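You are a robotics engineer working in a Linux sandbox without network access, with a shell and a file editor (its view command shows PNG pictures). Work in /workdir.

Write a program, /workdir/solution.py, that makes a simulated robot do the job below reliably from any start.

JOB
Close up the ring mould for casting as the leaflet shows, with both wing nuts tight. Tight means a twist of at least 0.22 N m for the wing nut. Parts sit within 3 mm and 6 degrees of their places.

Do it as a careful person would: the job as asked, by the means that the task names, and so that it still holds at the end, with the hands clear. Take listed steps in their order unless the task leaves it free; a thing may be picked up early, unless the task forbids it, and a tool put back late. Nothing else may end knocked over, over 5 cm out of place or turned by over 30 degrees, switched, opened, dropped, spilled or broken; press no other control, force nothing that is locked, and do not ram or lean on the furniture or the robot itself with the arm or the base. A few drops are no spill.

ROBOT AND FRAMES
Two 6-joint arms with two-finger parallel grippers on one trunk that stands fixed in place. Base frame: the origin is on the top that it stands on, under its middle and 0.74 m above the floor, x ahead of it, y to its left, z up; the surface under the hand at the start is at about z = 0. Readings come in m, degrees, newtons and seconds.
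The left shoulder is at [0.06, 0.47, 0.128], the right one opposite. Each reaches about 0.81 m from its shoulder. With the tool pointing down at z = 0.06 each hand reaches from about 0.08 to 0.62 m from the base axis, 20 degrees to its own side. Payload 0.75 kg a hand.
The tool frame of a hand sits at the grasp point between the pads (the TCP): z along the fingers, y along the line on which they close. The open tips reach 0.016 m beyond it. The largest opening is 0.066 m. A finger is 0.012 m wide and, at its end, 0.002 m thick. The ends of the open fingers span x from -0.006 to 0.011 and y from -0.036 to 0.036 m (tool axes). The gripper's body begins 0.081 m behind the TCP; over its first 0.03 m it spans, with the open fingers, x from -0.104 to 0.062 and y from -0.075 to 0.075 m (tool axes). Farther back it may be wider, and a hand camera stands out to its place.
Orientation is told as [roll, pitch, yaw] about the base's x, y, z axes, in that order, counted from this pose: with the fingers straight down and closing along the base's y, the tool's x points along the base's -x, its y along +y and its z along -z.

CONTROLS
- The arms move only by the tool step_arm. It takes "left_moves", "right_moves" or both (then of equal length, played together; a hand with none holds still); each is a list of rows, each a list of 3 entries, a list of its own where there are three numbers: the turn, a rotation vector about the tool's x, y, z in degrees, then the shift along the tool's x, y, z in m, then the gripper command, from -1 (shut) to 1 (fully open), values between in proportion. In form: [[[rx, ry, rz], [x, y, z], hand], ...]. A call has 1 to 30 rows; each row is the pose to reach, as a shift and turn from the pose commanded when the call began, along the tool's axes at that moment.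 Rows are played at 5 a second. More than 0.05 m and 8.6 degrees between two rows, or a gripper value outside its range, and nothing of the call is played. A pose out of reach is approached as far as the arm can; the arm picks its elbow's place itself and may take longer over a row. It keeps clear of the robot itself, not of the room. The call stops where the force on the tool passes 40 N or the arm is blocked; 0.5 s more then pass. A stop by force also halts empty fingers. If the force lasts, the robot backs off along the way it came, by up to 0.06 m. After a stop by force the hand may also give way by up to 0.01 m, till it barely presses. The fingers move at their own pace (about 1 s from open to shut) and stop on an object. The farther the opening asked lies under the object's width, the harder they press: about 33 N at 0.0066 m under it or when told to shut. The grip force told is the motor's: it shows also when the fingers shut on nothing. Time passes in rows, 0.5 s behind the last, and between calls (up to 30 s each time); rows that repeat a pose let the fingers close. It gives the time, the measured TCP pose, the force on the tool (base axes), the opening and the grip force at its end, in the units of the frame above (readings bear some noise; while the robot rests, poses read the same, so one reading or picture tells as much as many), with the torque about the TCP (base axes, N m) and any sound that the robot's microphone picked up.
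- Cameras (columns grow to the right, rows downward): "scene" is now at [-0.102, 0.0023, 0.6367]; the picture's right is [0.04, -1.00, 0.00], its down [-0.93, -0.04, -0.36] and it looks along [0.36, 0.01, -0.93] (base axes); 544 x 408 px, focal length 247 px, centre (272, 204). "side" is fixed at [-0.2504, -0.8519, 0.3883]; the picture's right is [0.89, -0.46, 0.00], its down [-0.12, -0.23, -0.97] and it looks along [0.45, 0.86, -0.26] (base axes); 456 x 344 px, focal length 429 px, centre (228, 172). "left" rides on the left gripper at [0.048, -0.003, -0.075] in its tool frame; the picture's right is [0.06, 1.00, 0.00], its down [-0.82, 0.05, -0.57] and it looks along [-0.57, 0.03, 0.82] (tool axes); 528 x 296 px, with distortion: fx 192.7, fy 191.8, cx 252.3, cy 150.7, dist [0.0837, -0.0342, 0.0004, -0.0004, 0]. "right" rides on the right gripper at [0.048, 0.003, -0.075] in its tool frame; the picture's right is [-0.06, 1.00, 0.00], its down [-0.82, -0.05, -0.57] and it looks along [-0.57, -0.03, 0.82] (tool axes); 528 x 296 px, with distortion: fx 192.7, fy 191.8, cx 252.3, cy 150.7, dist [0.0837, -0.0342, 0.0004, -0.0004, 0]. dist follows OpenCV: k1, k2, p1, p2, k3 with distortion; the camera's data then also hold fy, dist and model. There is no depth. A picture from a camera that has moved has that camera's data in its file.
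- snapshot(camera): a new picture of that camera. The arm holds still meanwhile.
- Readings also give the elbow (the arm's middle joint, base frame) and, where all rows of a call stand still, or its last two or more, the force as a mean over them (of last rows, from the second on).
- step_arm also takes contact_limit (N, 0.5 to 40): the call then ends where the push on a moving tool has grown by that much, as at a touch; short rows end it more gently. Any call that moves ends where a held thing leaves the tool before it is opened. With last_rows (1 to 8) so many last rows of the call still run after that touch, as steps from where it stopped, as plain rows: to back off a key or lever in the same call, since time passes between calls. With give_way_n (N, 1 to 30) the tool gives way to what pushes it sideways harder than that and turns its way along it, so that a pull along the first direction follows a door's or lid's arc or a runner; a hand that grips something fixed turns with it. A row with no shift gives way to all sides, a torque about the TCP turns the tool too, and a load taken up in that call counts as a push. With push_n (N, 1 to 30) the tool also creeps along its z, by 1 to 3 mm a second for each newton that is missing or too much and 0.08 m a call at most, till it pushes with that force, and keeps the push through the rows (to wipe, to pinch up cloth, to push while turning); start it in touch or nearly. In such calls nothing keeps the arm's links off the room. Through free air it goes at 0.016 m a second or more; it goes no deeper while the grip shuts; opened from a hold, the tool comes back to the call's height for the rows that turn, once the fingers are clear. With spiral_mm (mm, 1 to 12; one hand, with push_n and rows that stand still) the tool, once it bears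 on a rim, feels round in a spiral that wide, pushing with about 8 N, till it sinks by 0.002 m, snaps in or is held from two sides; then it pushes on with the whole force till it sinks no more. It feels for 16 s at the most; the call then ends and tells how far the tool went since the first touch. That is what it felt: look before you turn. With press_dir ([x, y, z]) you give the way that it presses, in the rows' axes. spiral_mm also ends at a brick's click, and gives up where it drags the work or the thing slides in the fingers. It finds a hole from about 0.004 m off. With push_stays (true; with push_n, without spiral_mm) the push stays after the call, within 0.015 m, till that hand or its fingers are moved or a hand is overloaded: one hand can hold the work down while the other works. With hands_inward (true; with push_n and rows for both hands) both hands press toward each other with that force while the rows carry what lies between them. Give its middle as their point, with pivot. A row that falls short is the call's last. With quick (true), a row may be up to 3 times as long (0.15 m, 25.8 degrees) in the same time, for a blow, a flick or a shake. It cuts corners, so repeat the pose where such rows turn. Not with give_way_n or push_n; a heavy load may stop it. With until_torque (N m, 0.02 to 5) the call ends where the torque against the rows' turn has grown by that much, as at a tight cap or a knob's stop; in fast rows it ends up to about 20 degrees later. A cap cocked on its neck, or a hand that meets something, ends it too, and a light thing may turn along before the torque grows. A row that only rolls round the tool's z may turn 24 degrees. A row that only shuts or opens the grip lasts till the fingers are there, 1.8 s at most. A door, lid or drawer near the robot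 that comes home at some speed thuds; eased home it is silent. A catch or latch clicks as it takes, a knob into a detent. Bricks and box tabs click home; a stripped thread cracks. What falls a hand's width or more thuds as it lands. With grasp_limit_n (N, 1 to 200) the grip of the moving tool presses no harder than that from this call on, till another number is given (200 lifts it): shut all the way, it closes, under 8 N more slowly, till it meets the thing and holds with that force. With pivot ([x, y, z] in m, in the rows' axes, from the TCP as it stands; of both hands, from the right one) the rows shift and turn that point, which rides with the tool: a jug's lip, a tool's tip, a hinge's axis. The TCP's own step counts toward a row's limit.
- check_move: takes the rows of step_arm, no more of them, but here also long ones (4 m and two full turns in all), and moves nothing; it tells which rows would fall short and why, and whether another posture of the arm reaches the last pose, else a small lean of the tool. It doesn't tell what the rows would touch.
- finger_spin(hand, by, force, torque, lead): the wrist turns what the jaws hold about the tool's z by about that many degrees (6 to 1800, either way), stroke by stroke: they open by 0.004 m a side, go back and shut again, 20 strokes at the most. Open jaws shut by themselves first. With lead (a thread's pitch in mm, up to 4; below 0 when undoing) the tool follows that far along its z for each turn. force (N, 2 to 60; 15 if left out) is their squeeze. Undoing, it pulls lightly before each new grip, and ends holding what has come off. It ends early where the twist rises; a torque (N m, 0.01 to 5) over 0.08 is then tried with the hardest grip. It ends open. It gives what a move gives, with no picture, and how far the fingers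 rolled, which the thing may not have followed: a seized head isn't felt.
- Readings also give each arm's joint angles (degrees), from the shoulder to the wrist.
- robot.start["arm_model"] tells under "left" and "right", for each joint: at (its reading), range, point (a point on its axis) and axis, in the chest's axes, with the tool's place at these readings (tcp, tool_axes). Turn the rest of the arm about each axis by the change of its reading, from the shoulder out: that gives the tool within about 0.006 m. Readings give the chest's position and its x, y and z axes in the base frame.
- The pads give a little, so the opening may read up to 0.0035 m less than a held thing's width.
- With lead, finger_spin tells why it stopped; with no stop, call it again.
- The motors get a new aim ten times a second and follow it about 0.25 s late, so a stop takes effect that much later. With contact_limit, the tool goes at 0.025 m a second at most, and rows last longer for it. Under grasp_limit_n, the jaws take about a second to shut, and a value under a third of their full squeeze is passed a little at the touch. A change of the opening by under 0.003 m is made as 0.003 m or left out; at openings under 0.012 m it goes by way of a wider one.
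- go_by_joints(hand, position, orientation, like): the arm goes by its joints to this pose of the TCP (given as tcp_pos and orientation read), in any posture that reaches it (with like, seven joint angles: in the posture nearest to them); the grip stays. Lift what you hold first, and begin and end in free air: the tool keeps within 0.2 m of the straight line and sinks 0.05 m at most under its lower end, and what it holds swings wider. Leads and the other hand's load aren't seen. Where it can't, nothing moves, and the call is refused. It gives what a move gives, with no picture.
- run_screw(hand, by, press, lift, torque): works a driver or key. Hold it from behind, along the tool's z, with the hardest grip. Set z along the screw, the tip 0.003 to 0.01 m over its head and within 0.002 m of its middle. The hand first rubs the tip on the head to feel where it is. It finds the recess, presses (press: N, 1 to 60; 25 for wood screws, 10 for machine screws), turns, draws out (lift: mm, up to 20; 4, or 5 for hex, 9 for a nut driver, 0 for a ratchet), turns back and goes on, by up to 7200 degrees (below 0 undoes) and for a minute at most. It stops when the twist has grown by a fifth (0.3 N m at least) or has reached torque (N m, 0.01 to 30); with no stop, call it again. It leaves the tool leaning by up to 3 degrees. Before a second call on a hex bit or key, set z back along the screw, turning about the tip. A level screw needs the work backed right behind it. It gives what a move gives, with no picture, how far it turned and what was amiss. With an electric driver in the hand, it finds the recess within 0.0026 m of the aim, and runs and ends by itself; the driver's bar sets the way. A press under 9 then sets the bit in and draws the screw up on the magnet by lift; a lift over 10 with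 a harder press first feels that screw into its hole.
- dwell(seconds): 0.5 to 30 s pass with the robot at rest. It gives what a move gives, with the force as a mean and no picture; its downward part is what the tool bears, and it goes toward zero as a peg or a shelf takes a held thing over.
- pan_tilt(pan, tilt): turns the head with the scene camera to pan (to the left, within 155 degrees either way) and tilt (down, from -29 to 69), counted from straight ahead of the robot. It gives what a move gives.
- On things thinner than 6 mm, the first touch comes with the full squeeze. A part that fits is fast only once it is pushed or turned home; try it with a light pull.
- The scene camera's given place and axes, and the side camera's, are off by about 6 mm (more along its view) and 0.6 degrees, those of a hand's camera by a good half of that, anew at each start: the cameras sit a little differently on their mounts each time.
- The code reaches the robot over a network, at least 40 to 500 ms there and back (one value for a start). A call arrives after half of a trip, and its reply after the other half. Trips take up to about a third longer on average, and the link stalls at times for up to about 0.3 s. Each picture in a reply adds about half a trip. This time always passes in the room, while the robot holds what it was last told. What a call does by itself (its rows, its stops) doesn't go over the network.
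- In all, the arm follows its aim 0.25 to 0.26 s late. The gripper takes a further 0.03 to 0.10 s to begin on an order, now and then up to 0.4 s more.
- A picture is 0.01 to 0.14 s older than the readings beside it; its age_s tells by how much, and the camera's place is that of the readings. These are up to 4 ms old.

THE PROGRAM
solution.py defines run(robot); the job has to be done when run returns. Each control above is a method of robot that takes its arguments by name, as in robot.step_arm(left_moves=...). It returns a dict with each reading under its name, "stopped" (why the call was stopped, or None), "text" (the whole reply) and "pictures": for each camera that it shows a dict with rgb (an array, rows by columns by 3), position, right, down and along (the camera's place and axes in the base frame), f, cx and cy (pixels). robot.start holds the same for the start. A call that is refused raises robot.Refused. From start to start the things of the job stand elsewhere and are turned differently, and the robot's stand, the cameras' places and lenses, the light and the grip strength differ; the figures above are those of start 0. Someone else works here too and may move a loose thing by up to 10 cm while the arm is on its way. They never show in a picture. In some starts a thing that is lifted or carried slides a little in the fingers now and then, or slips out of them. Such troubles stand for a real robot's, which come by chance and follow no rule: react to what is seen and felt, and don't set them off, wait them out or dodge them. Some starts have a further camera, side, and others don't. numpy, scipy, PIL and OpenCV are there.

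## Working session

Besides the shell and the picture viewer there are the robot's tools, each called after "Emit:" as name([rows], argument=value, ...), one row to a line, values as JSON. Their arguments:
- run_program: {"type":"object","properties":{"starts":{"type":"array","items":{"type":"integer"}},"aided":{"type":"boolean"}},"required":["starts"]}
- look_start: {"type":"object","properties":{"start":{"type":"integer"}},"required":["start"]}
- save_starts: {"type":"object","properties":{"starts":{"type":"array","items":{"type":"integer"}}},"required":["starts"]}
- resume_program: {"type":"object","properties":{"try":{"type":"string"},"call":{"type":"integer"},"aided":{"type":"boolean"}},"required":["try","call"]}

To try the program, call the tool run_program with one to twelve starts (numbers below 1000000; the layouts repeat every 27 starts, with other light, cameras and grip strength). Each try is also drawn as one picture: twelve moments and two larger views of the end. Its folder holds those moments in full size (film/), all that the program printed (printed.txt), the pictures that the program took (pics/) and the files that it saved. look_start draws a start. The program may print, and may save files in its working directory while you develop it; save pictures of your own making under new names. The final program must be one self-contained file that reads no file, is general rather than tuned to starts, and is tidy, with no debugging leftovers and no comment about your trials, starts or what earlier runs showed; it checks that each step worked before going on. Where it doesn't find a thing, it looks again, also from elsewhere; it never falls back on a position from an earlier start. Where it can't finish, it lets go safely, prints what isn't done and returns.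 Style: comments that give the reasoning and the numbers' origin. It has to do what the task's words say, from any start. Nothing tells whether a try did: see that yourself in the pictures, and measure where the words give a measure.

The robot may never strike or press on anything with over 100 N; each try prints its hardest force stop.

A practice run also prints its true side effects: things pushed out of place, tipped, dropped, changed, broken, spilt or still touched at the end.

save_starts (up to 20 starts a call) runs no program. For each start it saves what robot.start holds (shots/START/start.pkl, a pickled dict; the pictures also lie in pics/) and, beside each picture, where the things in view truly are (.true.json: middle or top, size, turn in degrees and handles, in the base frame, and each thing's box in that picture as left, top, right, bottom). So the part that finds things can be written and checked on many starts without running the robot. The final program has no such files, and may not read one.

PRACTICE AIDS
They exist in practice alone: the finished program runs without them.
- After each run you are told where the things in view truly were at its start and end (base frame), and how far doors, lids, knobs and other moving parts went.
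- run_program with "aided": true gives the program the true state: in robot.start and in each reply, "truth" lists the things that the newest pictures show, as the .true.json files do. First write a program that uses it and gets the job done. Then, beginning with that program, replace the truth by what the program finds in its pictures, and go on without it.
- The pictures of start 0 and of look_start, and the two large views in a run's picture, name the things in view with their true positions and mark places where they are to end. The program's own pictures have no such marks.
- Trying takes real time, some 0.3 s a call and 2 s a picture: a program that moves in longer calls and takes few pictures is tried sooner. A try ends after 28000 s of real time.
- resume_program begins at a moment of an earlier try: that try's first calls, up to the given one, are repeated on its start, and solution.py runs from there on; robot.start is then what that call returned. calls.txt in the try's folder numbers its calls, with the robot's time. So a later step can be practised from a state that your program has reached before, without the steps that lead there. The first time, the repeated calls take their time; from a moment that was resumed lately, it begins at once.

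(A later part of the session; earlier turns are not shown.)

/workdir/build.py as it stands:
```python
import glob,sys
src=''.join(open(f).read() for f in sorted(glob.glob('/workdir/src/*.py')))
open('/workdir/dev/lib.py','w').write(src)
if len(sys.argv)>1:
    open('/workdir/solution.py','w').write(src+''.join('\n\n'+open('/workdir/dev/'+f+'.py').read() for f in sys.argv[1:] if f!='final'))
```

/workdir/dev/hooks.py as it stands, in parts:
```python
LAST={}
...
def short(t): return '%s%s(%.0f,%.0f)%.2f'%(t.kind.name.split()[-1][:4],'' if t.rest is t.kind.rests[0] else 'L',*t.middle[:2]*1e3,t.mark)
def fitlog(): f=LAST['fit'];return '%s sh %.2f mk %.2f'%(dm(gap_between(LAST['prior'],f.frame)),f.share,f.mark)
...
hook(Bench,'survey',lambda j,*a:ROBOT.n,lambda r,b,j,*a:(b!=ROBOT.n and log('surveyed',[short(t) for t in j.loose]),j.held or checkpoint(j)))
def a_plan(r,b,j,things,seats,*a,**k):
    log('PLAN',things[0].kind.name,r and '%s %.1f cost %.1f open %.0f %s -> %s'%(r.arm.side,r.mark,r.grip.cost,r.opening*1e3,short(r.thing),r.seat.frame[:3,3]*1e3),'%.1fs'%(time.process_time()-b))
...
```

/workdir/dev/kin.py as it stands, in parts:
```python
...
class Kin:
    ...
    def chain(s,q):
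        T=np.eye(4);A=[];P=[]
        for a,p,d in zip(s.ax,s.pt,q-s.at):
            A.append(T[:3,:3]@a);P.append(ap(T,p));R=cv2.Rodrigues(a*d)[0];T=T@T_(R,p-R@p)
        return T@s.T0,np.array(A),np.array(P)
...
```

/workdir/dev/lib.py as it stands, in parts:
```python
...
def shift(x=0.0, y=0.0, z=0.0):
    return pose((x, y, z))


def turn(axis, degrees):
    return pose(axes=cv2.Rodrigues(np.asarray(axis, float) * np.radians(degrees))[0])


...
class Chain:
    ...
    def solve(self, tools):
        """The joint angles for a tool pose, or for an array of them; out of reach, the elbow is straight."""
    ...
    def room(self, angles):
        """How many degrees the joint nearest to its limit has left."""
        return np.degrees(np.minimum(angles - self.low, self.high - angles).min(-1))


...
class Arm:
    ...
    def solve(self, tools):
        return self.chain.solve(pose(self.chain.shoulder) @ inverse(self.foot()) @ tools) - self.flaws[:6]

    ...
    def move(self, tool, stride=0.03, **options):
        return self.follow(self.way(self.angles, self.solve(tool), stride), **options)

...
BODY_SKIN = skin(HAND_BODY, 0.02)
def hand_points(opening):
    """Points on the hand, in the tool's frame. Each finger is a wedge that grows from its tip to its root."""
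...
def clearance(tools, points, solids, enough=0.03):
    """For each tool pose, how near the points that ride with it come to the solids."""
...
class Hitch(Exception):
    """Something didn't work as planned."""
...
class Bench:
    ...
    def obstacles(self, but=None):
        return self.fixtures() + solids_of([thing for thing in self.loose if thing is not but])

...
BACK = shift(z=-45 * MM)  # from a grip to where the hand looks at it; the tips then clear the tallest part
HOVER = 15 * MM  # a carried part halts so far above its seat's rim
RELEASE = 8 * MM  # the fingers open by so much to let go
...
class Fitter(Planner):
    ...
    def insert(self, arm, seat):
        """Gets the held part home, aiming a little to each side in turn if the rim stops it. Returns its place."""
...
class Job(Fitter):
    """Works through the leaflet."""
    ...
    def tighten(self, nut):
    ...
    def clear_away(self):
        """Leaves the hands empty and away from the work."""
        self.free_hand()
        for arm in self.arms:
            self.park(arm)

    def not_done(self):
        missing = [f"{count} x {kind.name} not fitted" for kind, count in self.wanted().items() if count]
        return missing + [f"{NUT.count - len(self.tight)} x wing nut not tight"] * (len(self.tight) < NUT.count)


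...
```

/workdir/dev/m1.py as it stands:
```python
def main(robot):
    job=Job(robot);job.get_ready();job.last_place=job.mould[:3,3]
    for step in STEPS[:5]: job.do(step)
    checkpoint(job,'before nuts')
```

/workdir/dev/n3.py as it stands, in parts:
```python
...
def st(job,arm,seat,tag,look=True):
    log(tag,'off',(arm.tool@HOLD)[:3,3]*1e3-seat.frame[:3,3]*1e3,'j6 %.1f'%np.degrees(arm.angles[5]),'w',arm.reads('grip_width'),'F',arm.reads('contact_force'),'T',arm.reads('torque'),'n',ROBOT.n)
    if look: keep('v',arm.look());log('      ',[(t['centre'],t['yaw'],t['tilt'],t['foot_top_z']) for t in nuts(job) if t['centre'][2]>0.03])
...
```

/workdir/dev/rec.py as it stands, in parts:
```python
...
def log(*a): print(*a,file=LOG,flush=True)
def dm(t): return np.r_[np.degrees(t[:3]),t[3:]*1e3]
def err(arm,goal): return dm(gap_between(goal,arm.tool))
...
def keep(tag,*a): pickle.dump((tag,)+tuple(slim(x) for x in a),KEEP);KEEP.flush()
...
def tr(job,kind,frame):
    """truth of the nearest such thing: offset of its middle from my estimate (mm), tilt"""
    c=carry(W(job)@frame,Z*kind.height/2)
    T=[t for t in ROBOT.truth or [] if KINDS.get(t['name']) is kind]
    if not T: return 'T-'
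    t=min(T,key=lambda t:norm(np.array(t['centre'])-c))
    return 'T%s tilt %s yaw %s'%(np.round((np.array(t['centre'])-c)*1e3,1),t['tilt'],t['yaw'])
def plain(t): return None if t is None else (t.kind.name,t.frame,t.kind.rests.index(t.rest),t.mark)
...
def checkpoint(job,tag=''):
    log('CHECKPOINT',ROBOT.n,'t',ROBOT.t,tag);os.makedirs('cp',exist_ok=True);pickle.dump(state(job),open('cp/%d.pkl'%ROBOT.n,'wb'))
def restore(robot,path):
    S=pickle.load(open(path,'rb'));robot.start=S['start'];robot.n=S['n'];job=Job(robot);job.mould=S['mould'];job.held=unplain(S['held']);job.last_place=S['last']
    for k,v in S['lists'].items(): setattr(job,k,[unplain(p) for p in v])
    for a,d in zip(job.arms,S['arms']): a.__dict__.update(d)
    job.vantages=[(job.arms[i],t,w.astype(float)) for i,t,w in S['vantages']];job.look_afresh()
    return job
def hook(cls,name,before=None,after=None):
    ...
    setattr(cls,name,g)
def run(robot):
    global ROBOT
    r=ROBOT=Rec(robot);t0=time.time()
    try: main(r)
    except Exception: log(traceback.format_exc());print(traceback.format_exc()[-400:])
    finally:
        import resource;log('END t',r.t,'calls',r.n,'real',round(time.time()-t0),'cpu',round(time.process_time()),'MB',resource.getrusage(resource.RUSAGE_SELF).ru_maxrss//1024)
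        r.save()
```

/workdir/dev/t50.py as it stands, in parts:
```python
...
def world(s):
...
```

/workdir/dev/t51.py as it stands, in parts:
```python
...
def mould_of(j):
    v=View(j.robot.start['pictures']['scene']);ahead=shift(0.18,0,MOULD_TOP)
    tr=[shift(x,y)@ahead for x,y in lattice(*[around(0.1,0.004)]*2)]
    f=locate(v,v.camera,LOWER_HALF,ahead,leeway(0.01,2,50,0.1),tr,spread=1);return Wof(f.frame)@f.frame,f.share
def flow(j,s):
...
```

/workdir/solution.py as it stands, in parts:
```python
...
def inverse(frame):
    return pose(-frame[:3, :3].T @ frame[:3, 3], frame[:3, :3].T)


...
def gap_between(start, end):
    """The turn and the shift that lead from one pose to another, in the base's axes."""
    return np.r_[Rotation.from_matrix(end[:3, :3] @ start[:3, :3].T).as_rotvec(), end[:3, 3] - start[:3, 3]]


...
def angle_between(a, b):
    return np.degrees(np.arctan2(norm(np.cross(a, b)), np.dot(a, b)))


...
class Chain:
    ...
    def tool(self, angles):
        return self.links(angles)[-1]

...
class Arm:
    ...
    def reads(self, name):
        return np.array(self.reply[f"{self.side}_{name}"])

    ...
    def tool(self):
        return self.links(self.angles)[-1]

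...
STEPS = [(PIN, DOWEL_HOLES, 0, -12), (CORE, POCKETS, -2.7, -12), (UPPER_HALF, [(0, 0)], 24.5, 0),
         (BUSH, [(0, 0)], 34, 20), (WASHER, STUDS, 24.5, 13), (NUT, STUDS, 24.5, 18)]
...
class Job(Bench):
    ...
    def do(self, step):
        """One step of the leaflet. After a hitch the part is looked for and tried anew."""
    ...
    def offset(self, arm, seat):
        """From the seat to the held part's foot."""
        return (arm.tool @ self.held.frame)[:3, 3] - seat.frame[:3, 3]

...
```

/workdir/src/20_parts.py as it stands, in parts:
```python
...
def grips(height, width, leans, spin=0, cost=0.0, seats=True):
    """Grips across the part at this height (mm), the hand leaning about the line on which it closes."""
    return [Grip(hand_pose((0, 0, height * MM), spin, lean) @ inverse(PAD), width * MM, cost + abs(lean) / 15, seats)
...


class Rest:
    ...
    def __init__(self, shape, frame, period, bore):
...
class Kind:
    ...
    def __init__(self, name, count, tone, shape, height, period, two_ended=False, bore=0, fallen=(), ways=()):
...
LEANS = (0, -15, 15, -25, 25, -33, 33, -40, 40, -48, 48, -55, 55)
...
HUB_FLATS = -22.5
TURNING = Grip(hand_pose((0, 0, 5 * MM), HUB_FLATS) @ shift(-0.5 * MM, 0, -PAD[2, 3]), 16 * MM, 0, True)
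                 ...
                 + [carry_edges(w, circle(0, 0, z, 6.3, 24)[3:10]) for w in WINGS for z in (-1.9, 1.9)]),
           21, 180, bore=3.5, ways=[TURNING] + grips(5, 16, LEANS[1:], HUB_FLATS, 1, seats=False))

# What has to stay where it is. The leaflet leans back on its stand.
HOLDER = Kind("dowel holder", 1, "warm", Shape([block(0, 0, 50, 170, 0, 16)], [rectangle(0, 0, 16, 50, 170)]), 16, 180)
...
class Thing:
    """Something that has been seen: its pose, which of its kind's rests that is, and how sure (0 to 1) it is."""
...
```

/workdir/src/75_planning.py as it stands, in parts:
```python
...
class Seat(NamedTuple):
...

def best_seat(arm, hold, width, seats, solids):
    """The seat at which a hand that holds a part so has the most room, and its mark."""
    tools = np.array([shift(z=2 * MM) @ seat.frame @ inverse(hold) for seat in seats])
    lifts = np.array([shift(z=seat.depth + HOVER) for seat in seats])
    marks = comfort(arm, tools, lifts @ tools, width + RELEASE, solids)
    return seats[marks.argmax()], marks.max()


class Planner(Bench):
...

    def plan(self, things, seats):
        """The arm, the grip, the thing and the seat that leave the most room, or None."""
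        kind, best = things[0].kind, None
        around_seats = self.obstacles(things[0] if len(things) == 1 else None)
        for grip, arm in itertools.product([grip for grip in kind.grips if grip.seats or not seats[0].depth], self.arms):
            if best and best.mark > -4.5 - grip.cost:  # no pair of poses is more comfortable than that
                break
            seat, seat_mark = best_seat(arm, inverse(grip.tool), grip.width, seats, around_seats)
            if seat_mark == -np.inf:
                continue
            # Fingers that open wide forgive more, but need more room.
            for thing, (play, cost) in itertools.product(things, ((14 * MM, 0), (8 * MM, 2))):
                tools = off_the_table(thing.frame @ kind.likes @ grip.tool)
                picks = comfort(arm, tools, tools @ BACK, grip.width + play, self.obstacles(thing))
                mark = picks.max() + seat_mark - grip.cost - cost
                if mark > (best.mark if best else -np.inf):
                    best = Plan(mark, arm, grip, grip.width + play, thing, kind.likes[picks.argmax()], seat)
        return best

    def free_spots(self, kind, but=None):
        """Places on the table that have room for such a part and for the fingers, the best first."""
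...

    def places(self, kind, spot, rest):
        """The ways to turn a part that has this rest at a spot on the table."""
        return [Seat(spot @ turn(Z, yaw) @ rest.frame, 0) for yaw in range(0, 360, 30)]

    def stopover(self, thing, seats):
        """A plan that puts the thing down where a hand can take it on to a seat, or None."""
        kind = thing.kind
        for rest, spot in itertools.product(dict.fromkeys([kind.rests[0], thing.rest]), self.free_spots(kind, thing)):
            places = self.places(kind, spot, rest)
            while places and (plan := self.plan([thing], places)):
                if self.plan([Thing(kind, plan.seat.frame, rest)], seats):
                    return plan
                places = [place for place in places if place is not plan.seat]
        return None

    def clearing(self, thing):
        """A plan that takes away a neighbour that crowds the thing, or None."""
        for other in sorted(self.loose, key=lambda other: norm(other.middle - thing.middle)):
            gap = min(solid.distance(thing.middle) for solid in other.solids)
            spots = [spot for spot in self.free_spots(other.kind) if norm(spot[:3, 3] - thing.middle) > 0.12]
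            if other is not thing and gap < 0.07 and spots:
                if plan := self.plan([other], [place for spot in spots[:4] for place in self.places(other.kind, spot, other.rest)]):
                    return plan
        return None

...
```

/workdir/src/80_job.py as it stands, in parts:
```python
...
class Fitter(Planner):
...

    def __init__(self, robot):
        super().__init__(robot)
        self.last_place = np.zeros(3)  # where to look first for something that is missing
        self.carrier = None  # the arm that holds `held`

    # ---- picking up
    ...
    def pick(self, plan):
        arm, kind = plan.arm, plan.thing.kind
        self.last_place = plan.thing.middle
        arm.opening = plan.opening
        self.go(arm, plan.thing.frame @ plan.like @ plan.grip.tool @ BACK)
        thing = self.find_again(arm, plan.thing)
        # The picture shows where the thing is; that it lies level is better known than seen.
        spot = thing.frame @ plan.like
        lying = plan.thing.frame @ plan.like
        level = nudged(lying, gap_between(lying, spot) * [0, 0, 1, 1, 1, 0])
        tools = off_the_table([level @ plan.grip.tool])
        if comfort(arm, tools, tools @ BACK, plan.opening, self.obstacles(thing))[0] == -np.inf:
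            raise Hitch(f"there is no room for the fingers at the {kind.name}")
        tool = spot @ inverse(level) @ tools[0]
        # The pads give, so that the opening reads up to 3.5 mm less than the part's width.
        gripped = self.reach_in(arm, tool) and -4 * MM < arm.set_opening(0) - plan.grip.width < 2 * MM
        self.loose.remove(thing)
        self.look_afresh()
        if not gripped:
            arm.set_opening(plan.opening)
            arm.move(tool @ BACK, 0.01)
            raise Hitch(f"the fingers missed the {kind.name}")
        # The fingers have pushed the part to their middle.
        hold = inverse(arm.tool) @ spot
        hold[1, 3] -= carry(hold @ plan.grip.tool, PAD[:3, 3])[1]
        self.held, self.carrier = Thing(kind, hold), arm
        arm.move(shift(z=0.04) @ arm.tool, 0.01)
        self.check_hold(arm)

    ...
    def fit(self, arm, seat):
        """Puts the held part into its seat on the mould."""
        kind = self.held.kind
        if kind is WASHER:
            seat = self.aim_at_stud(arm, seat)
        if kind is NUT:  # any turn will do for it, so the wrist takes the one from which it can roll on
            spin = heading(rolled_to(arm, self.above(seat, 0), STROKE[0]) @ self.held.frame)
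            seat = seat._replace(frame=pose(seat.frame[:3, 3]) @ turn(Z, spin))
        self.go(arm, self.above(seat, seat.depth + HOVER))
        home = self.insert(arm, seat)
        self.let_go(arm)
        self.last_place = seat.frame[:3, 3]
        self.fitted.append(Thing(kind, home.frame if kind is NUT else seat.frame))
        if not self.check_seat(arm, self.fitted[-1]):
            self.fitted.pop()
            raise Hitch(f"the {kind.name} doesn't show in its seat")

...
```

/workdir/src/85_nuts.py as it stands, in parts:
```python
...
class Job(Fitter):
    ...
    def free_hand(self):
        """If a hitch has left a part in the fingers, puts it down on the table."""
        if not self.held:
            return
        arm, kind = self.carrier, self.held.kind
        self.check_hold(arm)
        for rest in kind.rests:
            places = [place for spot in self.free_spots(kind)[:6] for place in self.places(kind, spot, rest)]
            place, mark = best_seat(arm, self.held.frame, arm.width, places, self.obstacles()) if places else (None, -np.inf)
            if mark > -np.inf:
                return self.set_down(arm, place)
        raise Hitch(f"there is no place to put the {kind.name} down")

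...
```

```bash
cd /workdir; cat > dev/t52.py <<'E'
from t51 import *
def det(j,arm,tool,back,opening,solids):
    P=hand_points(opening);st=np.array([tool*(1-p)+back*p for p in (0,.3,.65,1)])
    g=[(clearance(st,P,[s]).min(),np.round(s.frame[:3,3],3)) for s in solids];b=[(clearance(st[::3],BODY_SKIN,[s]).min(),np.round(s.frame[:3,3],3)) for s in solids]
    g=min(g,key=lambda x:x[0]);b=min(b,key=lambda x:x[0])
    return 'gap %.1f %s body %.1f %s room %.0f'%(g[0]*1e3,g[1],b[0]*1e3,b[1],arm.chain.room(arm.solve(np.array([tool,back]))).min())
_c=Job.choose
def ch(j,kind,seats):
    p=_c(j,kind,seats)
    if p.mark<-11:
        t=p.thing.frame@p.like@p.grip.tool;u=shift(z=.002)@p.seat.frame@p.grip.tool
        print('   ',kind.name,round(p.mark),p.thing.middle,'open',p.opening,'PICK',det(j,p.arm,t,t@BACK,p.opening,j.obstacles(p.thing)),'| PUT',det(j,p.arm,u,shift(z=p.seat.depth+HOVER)@u,p.grip.width+RELEASE,j.obstacles(p.thing)))
    return p
Job.choose=ch
for s in map(int,sys.argv[1:]):
    t50.LY=90;j,T=world(s);j.mould,sh=mould_of(j);print(s,j.mould[:2,3]);flow(j,s)
E
(python3 dev/t52.py 1 4 5 7 11 > v/p1.txt 2>&1 &  python3 dev/t52.py 16 17 24 26 18 > v/p2.txt 2>&1; wait); cat v/p1.txt v/p2.txt
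```

```text
1 [0.2 0. ]
    washer -14 [0.04 0.07 0.  ] open 0.038 PICK gap 16.5 [0.   0.   0.08] body 16.5 [0.   0.   0.08] room 33 | PUT gap 1.5 [ 0.2  -0.    0.03] body 30.0 [0.   0.   0.02] room 48
4 [ 0.15 -0.05]
    washer -17 [ 0.05 -0.06  0.  ] open 0.038 PICK gap 6.2 [ 0.15 -0.05  0.03] body 9.7 [ 0.15 -0.05  0.07] room 40 | PUT gap 1.5 [ 0.15 -0.05  0.03] body 30.0 [0.   0.   0.02] room 52
5 [0.15 0.05]
    washer -12 [0.07 0.08 0.  ] open 0.038 PICK gap 4.2 [0.15 0.05 0.03] body 16.6 [0.15 0.05 0.07] room 41 | PUT gap 2.5 [0.15 0.05 0.03] body 30.0 [0.   0.   0.02] room 45
    wing nut -16 [-0.04 -0.1   0.01] open 0.03 PICK gap 6.1 [0.   0.   0.08] body 6.1 [0.   0.   0.08] room 18 | PUT gap 30.0 [0.   0.   0.02] body 30.0 [0.   0.   0.02] room 37
7 [ 0.15 -0.05]
    dowel pin -14 [ 0.07 -0.03  0.01] open 0.024 PICK gap 3.7 [ 0.15 -0.05  0.01] body 12.6 [0.   0.   0.08] room 41 | PUT gap 19.9 [ 0.15 -0.05  0.01] body 30.0 [0.   0.   0.02] room 31
    dowel pin -13 [ 0.04 -0.1   0.01] open 0.024 PICK gap 5.9 [ 0.15 -0.05  0.01] body 15.8 [ 0.15 -0.13  0.04] room 33 | PUT gap 5.5 [ 0.15 -0.05  0.01] body 30.0 [0.   0.   0.02] room 30
11 [0.2  0.05]
    washer -13 [0.08 0.04 0.  ] open 0.038 PICK gap 6.2 [0.   0.   0.02] body 10.7 [0.   0.   0.08] room 45 | PUT gap 2.5 [0.2  0.05 0.03] body 30.0 [0.   0.   0.02] room 46
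16 [0.2 0. ]
    wing nut -18 [ 0.28 -0.1   0.01] open 0.024 PICK gap 1.4 [ 0.2  -0.    0.03] body 13.8 [ 0.21 -0.08  0.06] room 46 | PUT gap 9.1 [0.2  0.08 0.04] body 30.0 [0.   0.   0.02] room 16
17 [0.15 0.05]
    wing nut -13 [0.06 0.1  0.01] open 0.03 PICK gap 5.5 [0.   0.   0.08] body 5.5 [0.   0.   0.08] room 40 | PUT gap 9.1 [0.15 0.13 0.04] body 30.0 [0.   0.   0.02] room 48
24 [ 0.2  -0.05]
    slot core -18 [ 0.26 -0.01  0.01] open 0.046 PICK gap 1.7 [ 0.2  -0.05  0.01] body 30.0 [0.   0.   0.02] room 26 | PUT gap 6.2 [ 0.2  -0.13  0.04] body 30.0 [0.   0.   0.02] room 21
26 [0.15 0.05]
    wing nut -14 [ 0.2  -0.08  0.01] open 0.024 PICK gap 2.7 [0.15 0.05 0.03] body 11.8 [ 0.13 -0.03  0.06] room 19 | PUT gap 9.1 [0.15 0.13 0.04] body 30.0 [0.   0.   0.02] room 48
18 [0.2 0. ]
    washer -11 [0.1 0.  0. ] open 0.038 PICK gap 8.6 [ 0.2  -0.    0.03] body 14.5 [0.   0.   0.08] room 39 | PUT gap 2.5 [ 0.2  -0.    0.03] body 30.0 [0.   0.   0.02] room 50
```

```bash
cd /workdir; python3 - <<'E'
p='/workdir/src/75_planning.py';s=open(p).read()
a=s.index('    def places(');b=s.index('    def clearing(')
s=s[:a]+'''    def stopover(self, thing, seats):
        """A plan that puts the thing down where a hand can take it on to a seat, or None. It is the best of four."""
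        kind, found = thing.kind, []
        for spot, rest in itertools.product(self.free_spots(kind, thing), dict.fromkeys([kind.rests[0], thing.rest])):
            places = places_at([spot], rest)
            if len(found) == 4 or not self.plan([thing], places):
                continue
            onward = [self.plan([Thing(kind, place.frame, rest)], seats) for place in places]
            marks = np.array([plan.mark if plan else -np.inf for plan in onward])
            places = [place for place, mark in zip(places, marks) if mark > marks.max() - 2]
            if places and (plan := self.plan([thing], places)):
                found.append(plan._replace(mark=plan.mark + marks.max()))
        return max(found, key=lambda plan: plan.mark, default=None)

'''+s[b:]
s=s.replace('''                if plan := self.plan([other], [place for spot in spots[:4] for place in self.places(other.kind, spot, other.rest)]):
                    return plan
''','''                if plan := self.plan([other], places_at(spots[:4], other.rest)):
                    return plan
''')
s=s.replace('''def best_seat(''','''def places_at(spots, rest):
    """The ways to turn a part that has this rest at these spots on the table."""
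    return [Seat(spot @ turn(Z, yaw) @ rest.frame, 0) for spot in spots for yaw in range(0, 360, 30)]


def best_seat(''')
s=s.replace('''    def plan(self, things, seats):''','''    def __init__(self, robot):
        super().__init__(robot)
        self.failed = []  # the plans that went wrong since the last part was fitted

    def plan(self, things, seats):''')
s=s.replace('''            # Fingers that open wide forgive more''','''            seat_mark -= 4 * sum(plan.arm is arm and plan.grip is grip for plan in self.failed)
            # Fingers that open wide forgive more''')
open(p,'w').write(s)
p='/workdir/src/85_nuts.py';s=open(p).read()
s=s.replace('''            places = [place for spot in self.free_spots(kind)[:6] for place in self.places(kind, spot, rest)]
''','''            places = places_at(self.free_spots(kind)[:6], rest)
''')
open(p,'w').write(s)
p='/workdir/src/80_job.py';s=open(p).read()
s=s.replace('''            arm.move(tool @ BACK, 0.01)
            raise Hitch(f"the fingers missed''','''            arm.move(tool @ BACK, 0.01)
            self.failed.append(plan)
            raise Hitch(f"the fingers missed''')
s=s.replace('''[0] == -np.inf:
            raise Hitch(f"there is no room''','''[0] == -np.inf:
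            self.failed.append(plan)
            raise Hitch(f"there is no room''')
s=s.replace('''        self.last_place = seat.frame[:3, 3]
''','''        self.last_place, self.failed = seat.frame[:3, 3], []
''')
open(p,'w').write(s)
p='/workdir/src/20_parts.py';s=open(p).read()
s=s.replace('''21, 180, bore=3.5, ways=[TURNING] + grips(5, 16, LEANS[1:], HUB_FLATS, 1, seats=False))''','''21, 180, bore=3.5,
           ways=[TURNING] + grips(5, 16, LEANS[1:], HUB_FLATS, 1, seats=False) + grips(5, 16, LEANS, -HUB_FLATS, 1, seats=False)
           + grips(14, 41, LEANS, 90, 3, seats=False))''')
open(p,'w').write(s)
E
python3 build.py; (python3 dev/t52.py 1 5 7 0 > v/p1.txt 2>&1 &  python3 dev/t51.py 1 7 5 2 > v/p2.txt 2>&1; wait); cat v/p1.txt v/p2.txt
```

```text
1 [0.2 0. ]
    washer -14 [0.04 0.07 0.  ] open 0.038 PICK gap 16.5 [0.   0.   0.08] body 16.5 [0.   0.   0.08] room 33 | PUT gap 1.5 [ 0.2  -0.    0.03] body 30.0 [0.   0.   0.02] room 48
    wing nut -15 [0.1  0.   0.01] open 0.055 PICK gap 13.8 [ 0.2  -0.    0.03] body 18.4 [ 0.2  -0.    0.07] room 39 | PUT gap 30.0 [0.   0.   0.02] body 30.0 [0.   0.   0.02] room 41
5 [0.15 0.05]
    washer -12 [0.07 0.08 0.  ] open 0.038 PICK gap 4.2 [0.15 0.05 0.03] body 16.6 [0.15 0.05 0.07] room 41 | PUT gap 2.5 [0.15 0.05 0.03] body 30.0 [0.   0.   0.02] room 45
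    wing nut -13 [-0.04 -0.1   0.01] open 0.03 PICK gap 25.4 [0.   0.   0.05] body 27.1 [0.   0.   0.08] room 44 | PUT gap 21.0 [0.   0.   0.05] body 21.0 [0.   0.   0.05] room 25
7 [ 0.15 -0.05]
    dowel pin -23 [ 0.07 -0.03  0.01] open 0.024 PICK gap 3.7 [ 0.15 -0.05  0.01] body 12.6 [0.   0.   0.08] room 41 | PUT gap 30.0 [0.   0.   0.02] body 30.0 [0.   0.   0.02] room 35
0 [0.15 0.05]
    wing nut -15 [ 0.04 -0.07  0.01] open 0.03 PICK gap 9.2 [0.15 0.05 0.03] body 11.7 [ 0.13 -0.03  0.06] room 36 | PUT gap 30.0 [0.   0.   0.02] body 30.0 [0.   0.   0.02] room 31
1 0 [0.2 0. ] 11 ['washer l l15 m-14 2s', 'nut r l0 m-9 0s', 'VIA(0.10 0.00->0.32 0.06) nut l l15 m-15 25s']
7 0 [ 0.15 -0.05] 11 ['!!no hand can take a dowel pin to its seat [array([ 0.07, -0.03])]', 'washer r l0 m-9 2s']
7 45 [ 0.15 -0.05] 11 ['VIA(0.07 -0.03->0.25 -0.09) pin r l70 m-29 93s', 'pin r l40 m-9 2s', 'washer r l0 m-9 2s']
7 90 [ 0.15 -0.05] 11 ['VIA(0.07 -0.03->0.25 -0.09) pin r l70 m-23 107s', 'pin r l40 m-9 2s', 'washer r l0 m-9 2s']
7 135 [ 0.15 -0.05] 11 ['!!no hand can take a dowel pin to its seat [array([ 0.07, -0.03])]', 'washer r l0 m-9 3s']
7 180 [ 0.15 -0.05] 11 ['!!no hand can take a dowel pin to its seat [array([ 0.07, -0.03])]', 'washer r l0 m-9 3s']
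7 270 [ 0.15 -0.05] 11 ['VIA(0.07 -0.03->0.25 -0.09) pin r l70 m-23 106s', 'pin r l40 m-9 2s', 'washer r l0 m-9 2s']
5 0 [0.15 0.05] 11 ['core l l0 m-10 1s', 'washer l l0 m-12 2s', 'VIA(-0.04 -0.10->0.02 0.12) nut r l15 m-13 10s']
2 0 [0.15 0.05] 12 ['VIA(0.06 -0.32->0.28 0.00) nut r l0 m-11 5s']
```

```bash
cd /workdir; python3 - <<'E'
p='/workdir/dev/hooks.py';s=open(p).read()
a=s.index('def a_plan(')
s=s[:a]+'''def a_plan(r,b,j,kind,seats):
    log('PLAN',kind.name,r and '%s %.1f lean %.0f cost %.1f open %.0f %s -> %s%s'%(r.arm.side,r.mark,angle_between(r.grip.tool[:3,2],-Z),r.grip.cost,r.opening*1e3,short(r.thing),r.seat.frame[:3,3]*1e3,'' if r.seat.depth else ' STOPOVER'),'%.1fs'%(time.process_time()-b),'call',ROBOT.n)
hook(Planner,'choose',lambda *a,**k:time.process_time(),a_plan)
def a_again(r,b,j,arm,thing): log('  again',fitlog(),'from plan',dm(gap_between(thing.frame,r.frame)),tr(j,r.kind,r.frame))
hook(Fitter,'find_again',after=a_again)
hook(Fitter,'reach_in',after=lambda r,b,j,arm,tool:log('  reached' if r else '  REACH BLOCKED',err(arm,tool),arm.reads('contact_force')))
hook(Fitter,'pick',after=lambda r,b,j,p:log('  picked',p.arm.width,p.arm.reads('gripper_force'),'hold',dm(gap_between(inverse(p.grip.tool),j.held.frame))))
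hook(Fitter,'check_hold')
def a_hold(r,b,j,arm,view,*a):
    log('  hold',dm(gap_between(arm.tool@b,arm.tool@j.held.frame)),arm.width,tr(j,j.held.kind,arm.tool@j.held.frame))
    keep('held',view,arm.lens,plain(j.held),b,arm.tool,ROBOT.truth,j.mould,None)
hook(Fitter,'measure_hold',lambda j,*a:j.held.frame.copy(),a_hold)
hook(Fitter,'aim_at_stud',after=lambda r,b,j,arm,seat:log('  stud',fitlog(),(r.frame-seat.frame)[:2,3]*1e3))
hook(Fitter,'line_up',lambda *a:ROBOT.n,lambda r,b,j,arm,seat:log('  lined',ROBOT.n-b,j.offset(arm,seat)*1e3-[0,0,seat.depth*1e3]))
hook(Fitter,'lower',after=lambda r,b,j,arm,seat,*a:log('  lowered' if r else '  BLOCKED',j.offset(arm,seat)*1e3,arm.reads('contact_force')))
hook(Fitter,'start_thread',after=lambda r,b,j,arm,seat:log('  thread' if r else '  NO THREAD',j.offset(arm,seat)*1e3,arm.reads('contact_force'),arm.width,np.degrees(arm.angles[5])))
hook(Fitter,'insert');hook(Fitter,'fit');hook(Fitter,'set_down',after=lambda *a:log('  set down'))
def a_fit(r,b,j,arm,thing,doubt):
    log('  seat',fitlog(),tr(j,thing.kind,thing.frame),'t',ROBOT.t);keep('seat',LAST['view'],thing.kind.name,thing.frame,r.frame,ROBOT.truth,j.mould)
hook(Fitter,'fit_of',after=a_fit)
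hook(Job,'do');hook(Job,'free_hand');hook(Job,'take_nut')
def a_turn(r,b,j,arm,nut,deg,**k):
    log('  turn %.0f j6 %.0f'%(deg,np.degrees(arm.angles[5])),'w',arm.width,'off',(arm.tool[:3,3]-nut.frame[:3,3])*1e3,'z %.1f'%((nut.frame[2,3]-j.mould[2,3])*1e3),'F',arm.reads('contact_force'),'Tz',arm.reads('torque')[2],'n',ROBOT.n)
hook(Job,'turn_nut',after=a_turn)
hook(Job,'tighten',lambda j,nut:checkpoint(j,'tighten'),lambda r,b,j,nut:log('TIGHT',ROBOT.t))
'''
open(p,'w').write(s)
p='/workdir/dev/rec.py';s=open(p).read()
s=s.replace("def run(robot):\n    global ROBOT","real_run=run\ndef run(robot):\n    global ROBOT")
open(p,'w').write(s)
open('/workdir/dev/m1.py','w').write("def main(robot): real_run(robot)\n")
open('/workdir/dev/n4.py','w').write('''def main(robot):
    job=restore(robot,'/workdir/runs/016_start9/cp/365.pkl')
    job.do(STEPS[5])
    for nut in job.fitted[-2:]: job.tighten(nut)
    job.clear_away();print(job.not_done())
''')
E
python3 build.py rec hooks n4; python3 -c "import ast;ast.parse(open('/workdir/solution.py').read())"; cd /tmp && python3 -c "
import sys;sys.path.insert(0,'/workdir');import solution"
```

```text
(no output)
```

Emit:
resume_program(try="016_start9", call=365, aided=true)

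```text
start 9: the program ran to its end; ended at 1351 s after 261 calls; force stops 0; side effects: none; picture: runs/027_start9/film.png
truly, at the start (base frame, m): dowel pin middle [0.049, 0.141, 0.016], turned -43.0 degrees; dowel pin middle [0.195, 0.259, 0.016], turned 125.0 degrees; slot core middle [0.344, 0.188, 0.015], turned -122.0 degrees; slot core middle [0.169, 0.213, 0.015], turned -154.0 degrees; slot core middle [0.41, 0.278, 0.015], turned -152.0 degrees; slot core middle [0.353, 0.103, 0.015], turned 110.0 degrees; upper mould half middle [0.23, -0.233, 0.017], turned -126.0 degrees; pouring bush middle [0.263, 0.188, 0.02], turned 22.0 degrees; thick washer middle [0.049, 0.095, 0.003], turned -72.0 degrees; thick washer middle [0.341, -0.011, 0.003], turned 49.0 degrees; wing nut middle [0.112, -0.007, 0.011], turned -133.0 degrees; wing nut middle [-0.002, -0.138, 0.011], turned 137.0 degrees; mould leaflet middle [0.493, 0.011, 0.133], turned -87.0 degrees; dowel holder middle [0.256, 0.32, 0.008], turned -90.0 degrees; aluminium ingot middle [0.501, 0.395, 0.016], turned 3.0 degrees; aluminium ingot middle [0.496, 0.47, 0.016], turned -2.0 degrees
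truly, at the end (base frame, m): dowel pin middle [0.233, 0.129, 0.028], turned 77.0 degrees; dowel pin middle [0.159, -0.029, 0.028], turned -82.0 degrees; slot core middle [0.224, 0.085, 0.027], turned -90.0 degrees; slot core middle [0.168, 0.085, 0.027], turned 90.0 degrees; slot core middle [0.168, 0.015, 0.027], turned 90.0 degrees; slot core middle [0.224, 0.015, 0.027], turned 90.0 degrees; upper mould half middle [0.196, 0.049, 0.041], turned -90.0 degrees; pouring bush middle [0.196, 0.049, 0.064], turned 172.0 degrees; thick washer middle [0.196, 0.129, 0.038], turned -68.0 degrees; thick washer middle [0.196, -0.03, 0.038], turned 178.0 degrees; wing nut middle [0.196, 0.129, 0.052], turned 12.0 degrees; wing nut middle [0.196, -0.029, 0.052], turned 153.0 degrees; raw rectangle ring middle [0.26, -0.625, 0.025], turned -90.0 degrees; raw d-ring middle [0.303, -0.625, 0.027], turned -90.0 degrees; raw slider middle [0.217, -0.625, 0.026], turned -90.0 degrees; dowel holder middle [0.256, 0.32, 0.008], turned -90.0 degrees
[]
```

```bash
cd /workdir; cut -c1-175 runs/027_start9/log.txt
```

```text
CHECKPOINT 365 t 0 
PLAN wing nut right -6.7 lean 0 cost 0.0 open 30 nut(1,-138)0.82 -> [198.26 -29.25  48.04] 0.1s call 365
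  take_in right [ 0.   -0.14  0.06] 2/2 0.1s []
  again [ 0.01 -0.09 -0.42 -0.15  0.14 -0.47] sh 0.90 mk 0.49 from plan [ 0.01 -0.09 -0.38 -0.38  2.58 -0.47] T[-0.3 -1.7  1. ] tilt 0 yaw 137.0
  reached [ 0.02 -0.04 -0.26  0.07 -1.02 -0.34] [0.4 0.4 1.9]
  picked 0.0156 23.9 hold [ 0.05 -0.   -0.26  0.91  0.   -0.64]
  sight right [-0.04  0.06  0.03 -0.17  0.14 -0.67] sh 0.99 mk 0.34
  hold [-0.   -0.   -0.    0.   -0.   -1.25] 0.0156 T[ 1.1 -2.  -0. ] tilt 0 yaw 7.0
  lined 3 [0.32 0.47 1.73]
  hold [ 0.   -0.    0.    0.   -0.   -0.75] 0.0156 T[ 0.5 -1.3  0.8] tilt 0 yaw 4.0
  lowered [-0.52  1.41 -1.29] [-0.4  2.3  7.3]
  hold [ 0.   -0.    0.    0.    0.   -0.25] 0.0156 T[ 0.4 -1.3  0.3] tilt 0 yaw -172.0
  thread [-0.14  1.33 -0.83] [0.7 2.4 8.7] 0.0156 89.13315897756542
  sight right [ 0.   -0.07  0.01 -0.39 -0.33 -0.32] sh 0.96 mk 0.31
  seat [ 0.   -0.1   0.18 -0.3   0.74 -0.45] sh 0.76 mk 0.16 T[-0.  -0.  -0.5] tilt 0 yaw -172.0 t 894.7
CHECKPOINT 396 t 894.7 
PLAN wing nut left -12.8 lean 15 cost 2.0 open 30 nut(69,56)0.76 -> [320. 100.   0.] STOPOVER 10.3s call 396
  take_in left [0.08 0.07 0.06] 1/1 0.1s []
  again [ 0.01 -0.    0.16  0.41  0.17 -0.1 ] sh 0.93 mk 0.46 from plan [ 0.01 -0.    1.55  1.    0.34 -0.1 ] T[-0.1 -0.   0.6] tilt 0 yaw -135.0
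  reached [ 0.31  0.13 -0.05  0.3   1.01  0.49] [-0.4  1.1  1.8]
  picked 0.0156 23.6 hold [ 0.05  0.04  0.02 -0.02 -0.    0.72]
  hold [-0.   -0.    0.    0.    0.   -0.25] 0.0156 T[ 0.2 -1.   0.6] tilt 0 yaw -120.0
  lined 3 [ 0.67 -0.28  1.29]
  hold [-0. -0.  0.  0.  0.  0.] 0.0156 T[ 0.7 -0.3  0.8] tilt 0 yaw -119.0
  lowered [ 1.03 -0.43 -0.27] [-1.   2.   6.2]
  set down
CHECKPOINT 418 t 946.4 
PLAN wing nut left -5.4 lean 0 cost 0.0 open 30 nut(320,100)1.00 -> [198.87 128.75  48.04] 0.0s call 418
  take_in left [0.32 0.1  0.06] 1/1 0.1s []
  again [ 0.01  0.02 -0.54  0.09 -0.09  0.  ] sh 0.88 mk 0.40 from plan [ 0.01  0.02 -0.29  1.48 -0.81  0.  ] T[0.3 0.1 0.5] tilt 0 yaw -119.0
  reached [ 0.07  0.11 -0.19 -0.13  0.04  0.19] [0.3 1.2 1.3]
  picked 0.0153 23.6 hold [ 0.03 -0.05 -0.19  0.02  0.    0.  ]
  sight left [-0.04  0.03 -0.    0.07 -0.5  -0.37] sh 0.93 mk 0.16
  hold [-0.    0.    0.    0.    0.   -0.25] 0.0153 T[ 0.4 -0.7  0.1] tilt 0 yaw -134.0
  lined 3 [-0.01  0.22  2.27]
  hold [0.  0.  0.  0.  0.  0.5] 0.0153 T[ 0.4 -0.5 -0.6] tilt 0 yaw -134.0
  lowered [-0.37  0.53  0.13] [-0.2  2.6 13.1]
  hold [-0.   -0.    0.    0.    0.   -1.75] 0.0153 T[ 0.1 -0.6  1.2] tilt 0 yaw 46.0
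  thread [-0.03  0.64 -1.29] [ 3.3 -8.7 -4.1] 0.0153 89.40848407951182
  sight left [ 0.05  0.01  0.08 -0.04 -0.65 -0.24] sh 0.86 mk 0.40
  seat [-0.05  0.07 -0.03  0.31  0.34 -0.14] sh 0.76 mk 0.29 T[-0.  -0.  -0.5] tilt 0 yaw 46.0 t 984.9
CHECKPOINT 444 t 984.9 tighten
  sight right [-0.04  0.04  0.03 -0.06 -0.39 -0.52] sh 1.00 mk 0.39
  seat [-0.02  0.03 -1.92  0.22  0.33 -0.16] sh 0.72 mk 0.16 T[-0.  -0.  -0.5] tilt 0 yaw -172.0 t 1002.4
  reached [ 0.04  0.04 -0.13  0.67  0.24  0.4 ] [ 0.3 -0.1  1.7]
  turn 179 j6 89 w 0.0153 off [-0.85  1.57 18.55] z 23.2 F [0.7 2.9 3.5] Tz 0.09 n 456
  turn 180 j6 90 w 0.0153 off [ 0.34  1.48 16.86] z 22.6 F [1.1 1.5 2.7] Tz 0.08 n 461
  turn 180 j6 89 w 0.0153 off [ 0.03  1.41 15.68] z 22.0 F [1.3 3.1 0.4] Tz 0.05 n 466
  turn 180 j6 90 w 0.0156 off [ 1.03  1.21 15.59] z 21.3 F [0.9 0.6 0.5] Tz 0.07 n 471
  turn 180 j6 89 w 0.0153 off [ 0.42  1.43 14.62] z 20.7 F [ 0.3  1.5 -0.2] Tz 0.02 n 476
  turn 180 j6 90 w 0.0153 off [-0.4   1.75 14.45] z 20.1 F [ 2.   5.1 -0.2] Tz 0.01 n 481
  turn 180 j6 89 w 0.0156 off [ 0.7   1.35 14.16] z 19.5 F [ 1.8  2.7 -0.1] Tz 0.11 n 486
  turn 180 j6 89 w 0.0153 off [ 0.4   1.45 14.38] z 18.9 F [ 1.7  2.3 -0.4] Tz 0.02 n 491
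  turn 180 j6 89 w 0.0153 off [-0.7   1.66 15.2 ] z 18.2 F [1.4 4.3 0.8] Tz 0.09 n 496
  turn 180 j6 89 w 0.0153 off [ 0.4   1.65 15.93] z 17.6 F [1.  3.9 1.5] Tz 0.05 n 501
  sight right [-0.01 -0.01  0.03 -0.11  0.05 -0.57] sh 0.99 mk 0.46
  seat [-0.18  0.08 -4.78  0.37  0.61  0.25] sh 0.78 mk 0.30 T[-0.  -0.  -0.1] tilt 0 yaw -172.0 t 1133.1
  sight right [-0.02 -0.02  0.06 -0.22  0.02 -0.24] sh 1.00 mk 0.37
  seat [-0.23 -0.   -5.16  0.2   0.71  0.38] sh 0.74 mk 0.24 T[-0.  -0.  -0.1] tilt 0 yaw -172.0 t 1135.3
  reached [ 0.21 -0.11 -0.16  0.24  0.21  0.74] [-0.4  1.3  2.1]
STOPPED step_arm stopped in row 4 (right hand): the torque grew by the amount asked; the commanded pose is now the measured one
  turn 180 j6 -66 w 0.0156 off [ 0.84  0.52 18.03] z 17.9 F [ 0.3  0.  -0.1] Tz -0.18 n 518
  turn 4 j6 -65 w 0.0153 off [ 0.84  0.62 18.04] z 17.9 F [1.2 1.5 1.7] Tz 0.1 n 519
  turn 4 j6 -61 w 0.0153 off [ 0.53  0.92 17.97] z 17.9 F [0.7 2.  0.7] Tz 0.15 n 520
  turn 4 j6 -58 w 0.0156 off [ 0.73  0.62 18.07] z 17.9 F [ 0.5 -1.2 -1.9] Tz 0.25 n 521
  turn 4 j6 -55 w 0.0159 off [ 0.63  0.82 18.08] z 17.9 F [0.3 0.2 0.5] Tz 0.4 n 522
  turn 4 j6 -50 w 0.0159 off [ 0.42  0.83 18.1 ] z 17.9 F [ 0.3 -2.5 -2.9] Tz 0.38 n 523
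  turn 4 j6 -47 w 0.0162 off [ 0.42  0.93 18.12] z 17.8 F [-0.1  1.1 -0.6] Tz 0.52 n 524
  sight right [-0.04 -0.06 -0.01  0.1   0.03 -0.31] sh 0.98 mk 0.37
  seat [-0.09  0.06 10.01  0.19  0.22  0.52] sh 0.76 mk 0.23 T[-0.  -0.  -0.3] tilt 0 yaw 153.0 t 1159.7
TIGHT 1159.7
CHECKPOINT 528 t 1159.7 tighten
  sight left [-0.04  0.03 -0.02 -0.   -0.63 -0.25] sh 1.00 mk 0.25
  seat [ 0.04  0.05  0.64 -0.1   0.1  -0.42] sh 0.74 mk 0.29 T[-0.  -0.  -0.5] tilt 0 yaw 46.0 t 1169.2
  reached [ 0.14  0.02  0.26  0.59  0.35 -0.19] [ 0.2 -1.4  2.3]
  turn 181 j6 90 w 0.0153 off [-0.31  0.64 17.75] z 22.9 F [ 0.5 -1.4  2.1] Tz 0.08 n 538
  turn 180 j6 90 w 0.0153 off [-0.69  0.63 16.37] z 22.3 F [ 0.4 -2.7  0.4] Tz 0.12 n 543
  turn 180 j6 90 w 0.0153 off [-0.59  0.7  16.3 ] z 21.7 F [-0.7 -1.2 -0.4] Tz 0.0 n 548
  turn 180 j6 90 w 0.0153 off [-0.66  0.71 15.22] z 21.1 F [ 0.1 -3.5 -0.2] Tz 0.08 n 553
  turn 180 j6 90 w 0.0153 off [-0.64  0.5  15.16] z 20.5 F [ 1.8 -2.3  0.1] Tz 0.03 n 558
  turn 180 j6 90 w 0.0153 off [-0.16  0.8  15.46] z 19.8 F [ 0.7 -1.6 -1.4] Tz 0.01 n 563
  turn 180 j6 90 w 0.0153 off [-0.34  0.9  15.39] z 19.2 F [ 0.9 -1.5 -0.8] Tz 0.03 n 568
  turn 180 j6 90 w 0.0156 off [-1.13  0.39 15.34] z 18.6 F [-1.3 -1.4 -0.5] Tz 0.01 n 573
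  turn 180 j6 90 w 0.0153 off [ 0.08  1.   15.73] z 18.0 F [ 0.8 -4.1  0.3] Tz 0.01 n 578
STOPPED step_arm stopped in row 10 (left hand): the torque grew by the amount asked; the commanded pose is now the measured one
  turn 180 j6 45 w 0.0156 off [-0.51  0.4  15.41] z 17.5 F [-0.5  1.3  1. ] Tz -0.01 n 583
  turn 4 j6 49 w 0.0153 off [-0.5   0.39 15.42] z 17.5 F [-0.2 -2.2  0.3] Tz 0.08 n 584
  turn 4 j6 52 w 0.0153 off [-0.59  0.37 15.43] z 17.5 F [ 0.5 -0.7  0.3] Tz 0.06 n 585
  turn 4 j6 56 w 0.0153 off [-0.6   0.47 15.42] z 17.5 F [ 0.9 -0.5 -2.1] Tz 0.1 n 586
  turn 4 j6 60 w 0.0153 off [-0.59  0.48 15.43] z 17.5 F [-0.2 -1.5 -2.2] Tz 0.11 n 587
  turn 4 j6 64 w 0.0153 off [-0.59  0.47 15.43] z 17.5 F [ 0.2 -0.9 -1.9] Tz 0.16 n 588
  turn 4 j6 68 w 0.0153 off [-0.59  0.58 15.43] z 17.5 F [ 0.8 -2.1  1. ] Tz 0.13 n 589
  turn 4 j6 72 w 0.0153 off [-0.7   0.58 15.42] z 17.5 F [-0.9 -0.2 -2.7] Tz 0.11 n 590
  turn 4 j6 76 w 0.0153 off [-0.71  0.59 15.41] z 17.5 F [-0.8  0.3 -0.4] Tz 0.13 n 591
  turn 4 j6 80 w 0.0153 off [-0.7   0.68 15.42] z 17.5 F [-0.3 -0.5  3.4] Tz 0.19 n 592
  turn 4 j6 84 w 0.0153 off [-0.7   0.68 15.42] z 17.5 F [-0.5  1.1 -0.5] Tz 0.15 n 593
  turn 4 j6 88 w 0.0153 off [-0.7   0.67 15.42] z 17.5 F [ 0.4 -1.6  4.5] Tz 0.15 n 594
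  turn 4 j6 92 w 0.0153 off [-0.72  0.69 15.4 ] z 17.5 F [-0.5  2.   1.4] Tz 0.19 n 595
  turn 4 j6 96 w 0.0153 off [-0.59  0.77 15.43] z 17.5 F [-1.1 -0.5  4.3] Tz 0.16 n 596
  turn 4 j6 100 w 0.0153 off [-0.59  0.77 15.43] z 17.5 F [-1.2  1.6  0.4] Tz 0.18 n 597
  turn 4 j6 104 w 0.0153 off [-0.61  0.88 15.41] z 17.5 F [-0.5 -0.1  2.3] Tz 0.18 n 598
  turn 4 j6 107 w 0.0153 off [-0.49  0.88 15.42] z 17.5 F [-1.3  2.1 -0.4] Tz 0.23 n 599
  sight left [ 0.02 -0.02  0.04  0.26 -0.35 -0.49] sh 0.96 mk 0.45
  seat [ 0.05  0.08 -1.97  0.25 -0.08 -0.31] sh 0.55 mk 0.27 T[-0. -0.  0.] tilt 0 yaw 30.0 t 1310.8
  sight left [ 0.03  0.08  0.06 -0.01 -0.48 -0.44] sh 1.00 mk 0.25
  seat [ 0.06  0.   -0.66 -0.19  0.11 -0.51] sh 0.78 mk 0.22 T[-0. -0.  0.] tilt 0 yaw 30.0 t 1319.8
  reached [0.18 0.13 0.06 0.52 0.17 0.46] [ 0.2 -1.   2.4]
STOPPED step_arm stopped in row 3 (left hand): the torque grew by the amount asked; the commanded pose is now the measured one
  turn 164 j6 -67 w 0.0156 off [ 0.53  0.89 17.13] z 17.5 F [-0.1  0.5  1. ] Tz -0.07 n 613
  turn 4 j6 -66 w 0.0156 off [ 0.52  0.99 17.12] z 17.5 F [-0.5  0.5 -1.6] Tz 0.26 n 614
  turn 4 j6 -62 w 0.0159 off [ 0.75  0.87 17.15] z 17.5 F [-1.2  0.2 -3.1] Tz 0.21 n 615
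  turn 4 j6 -58 w 0.0162 off [ 0.73  0.79 17.22] z 17.5 F [ 0.8 -1.2 -2.1] Tz 0.27 n 616
  turn 4 j6 -54 w 0.0165 off [ 1.04  0.6  17.23] z 17.5 F [ 0.4 -1.7 -4.5] Tz 0.24 n 617
  turn 4 j6 -50 w 0.0165 off [ 1.26  0.49 17.55] z 17.5 F [-1.9  0.3 -1.1] Tz 0.28 n 618
  turn 4 j6 -46 w 0.0168 off [ 1.27  0.28 17.56] z 17.5 F [ 1.  -3.6 -2.5] Tz 0.35 n 619
  turn 4 j6 -43 w 0.0168 off [ 1.28  0.18 17.47] z 17.5 F [ 0.6 -3.5 -1.3] Tz 0.45 n 620
  turn 4 j6 -40 w 0.0168 off [ 1.3   0.07 17.48] z 17.5 F [ 0.2 -4.2 -2.2] Tz 0.59 n 621
  sight left [-0.07  0.05  0.   -0.13 -0.42 -0.28] sh 1.00 mk 0.45
  seat [ 0.02 -0.06 16.72 -0.17  0.31 -0.53] sh 0.74 mk 0.24 T[-0. -0.  0.] tilt 0 yaw 12.0 t 1346.7
TIGHT 1346.7
END t 1351.3 calls 626 real 688 cpu 20 MB 152
```

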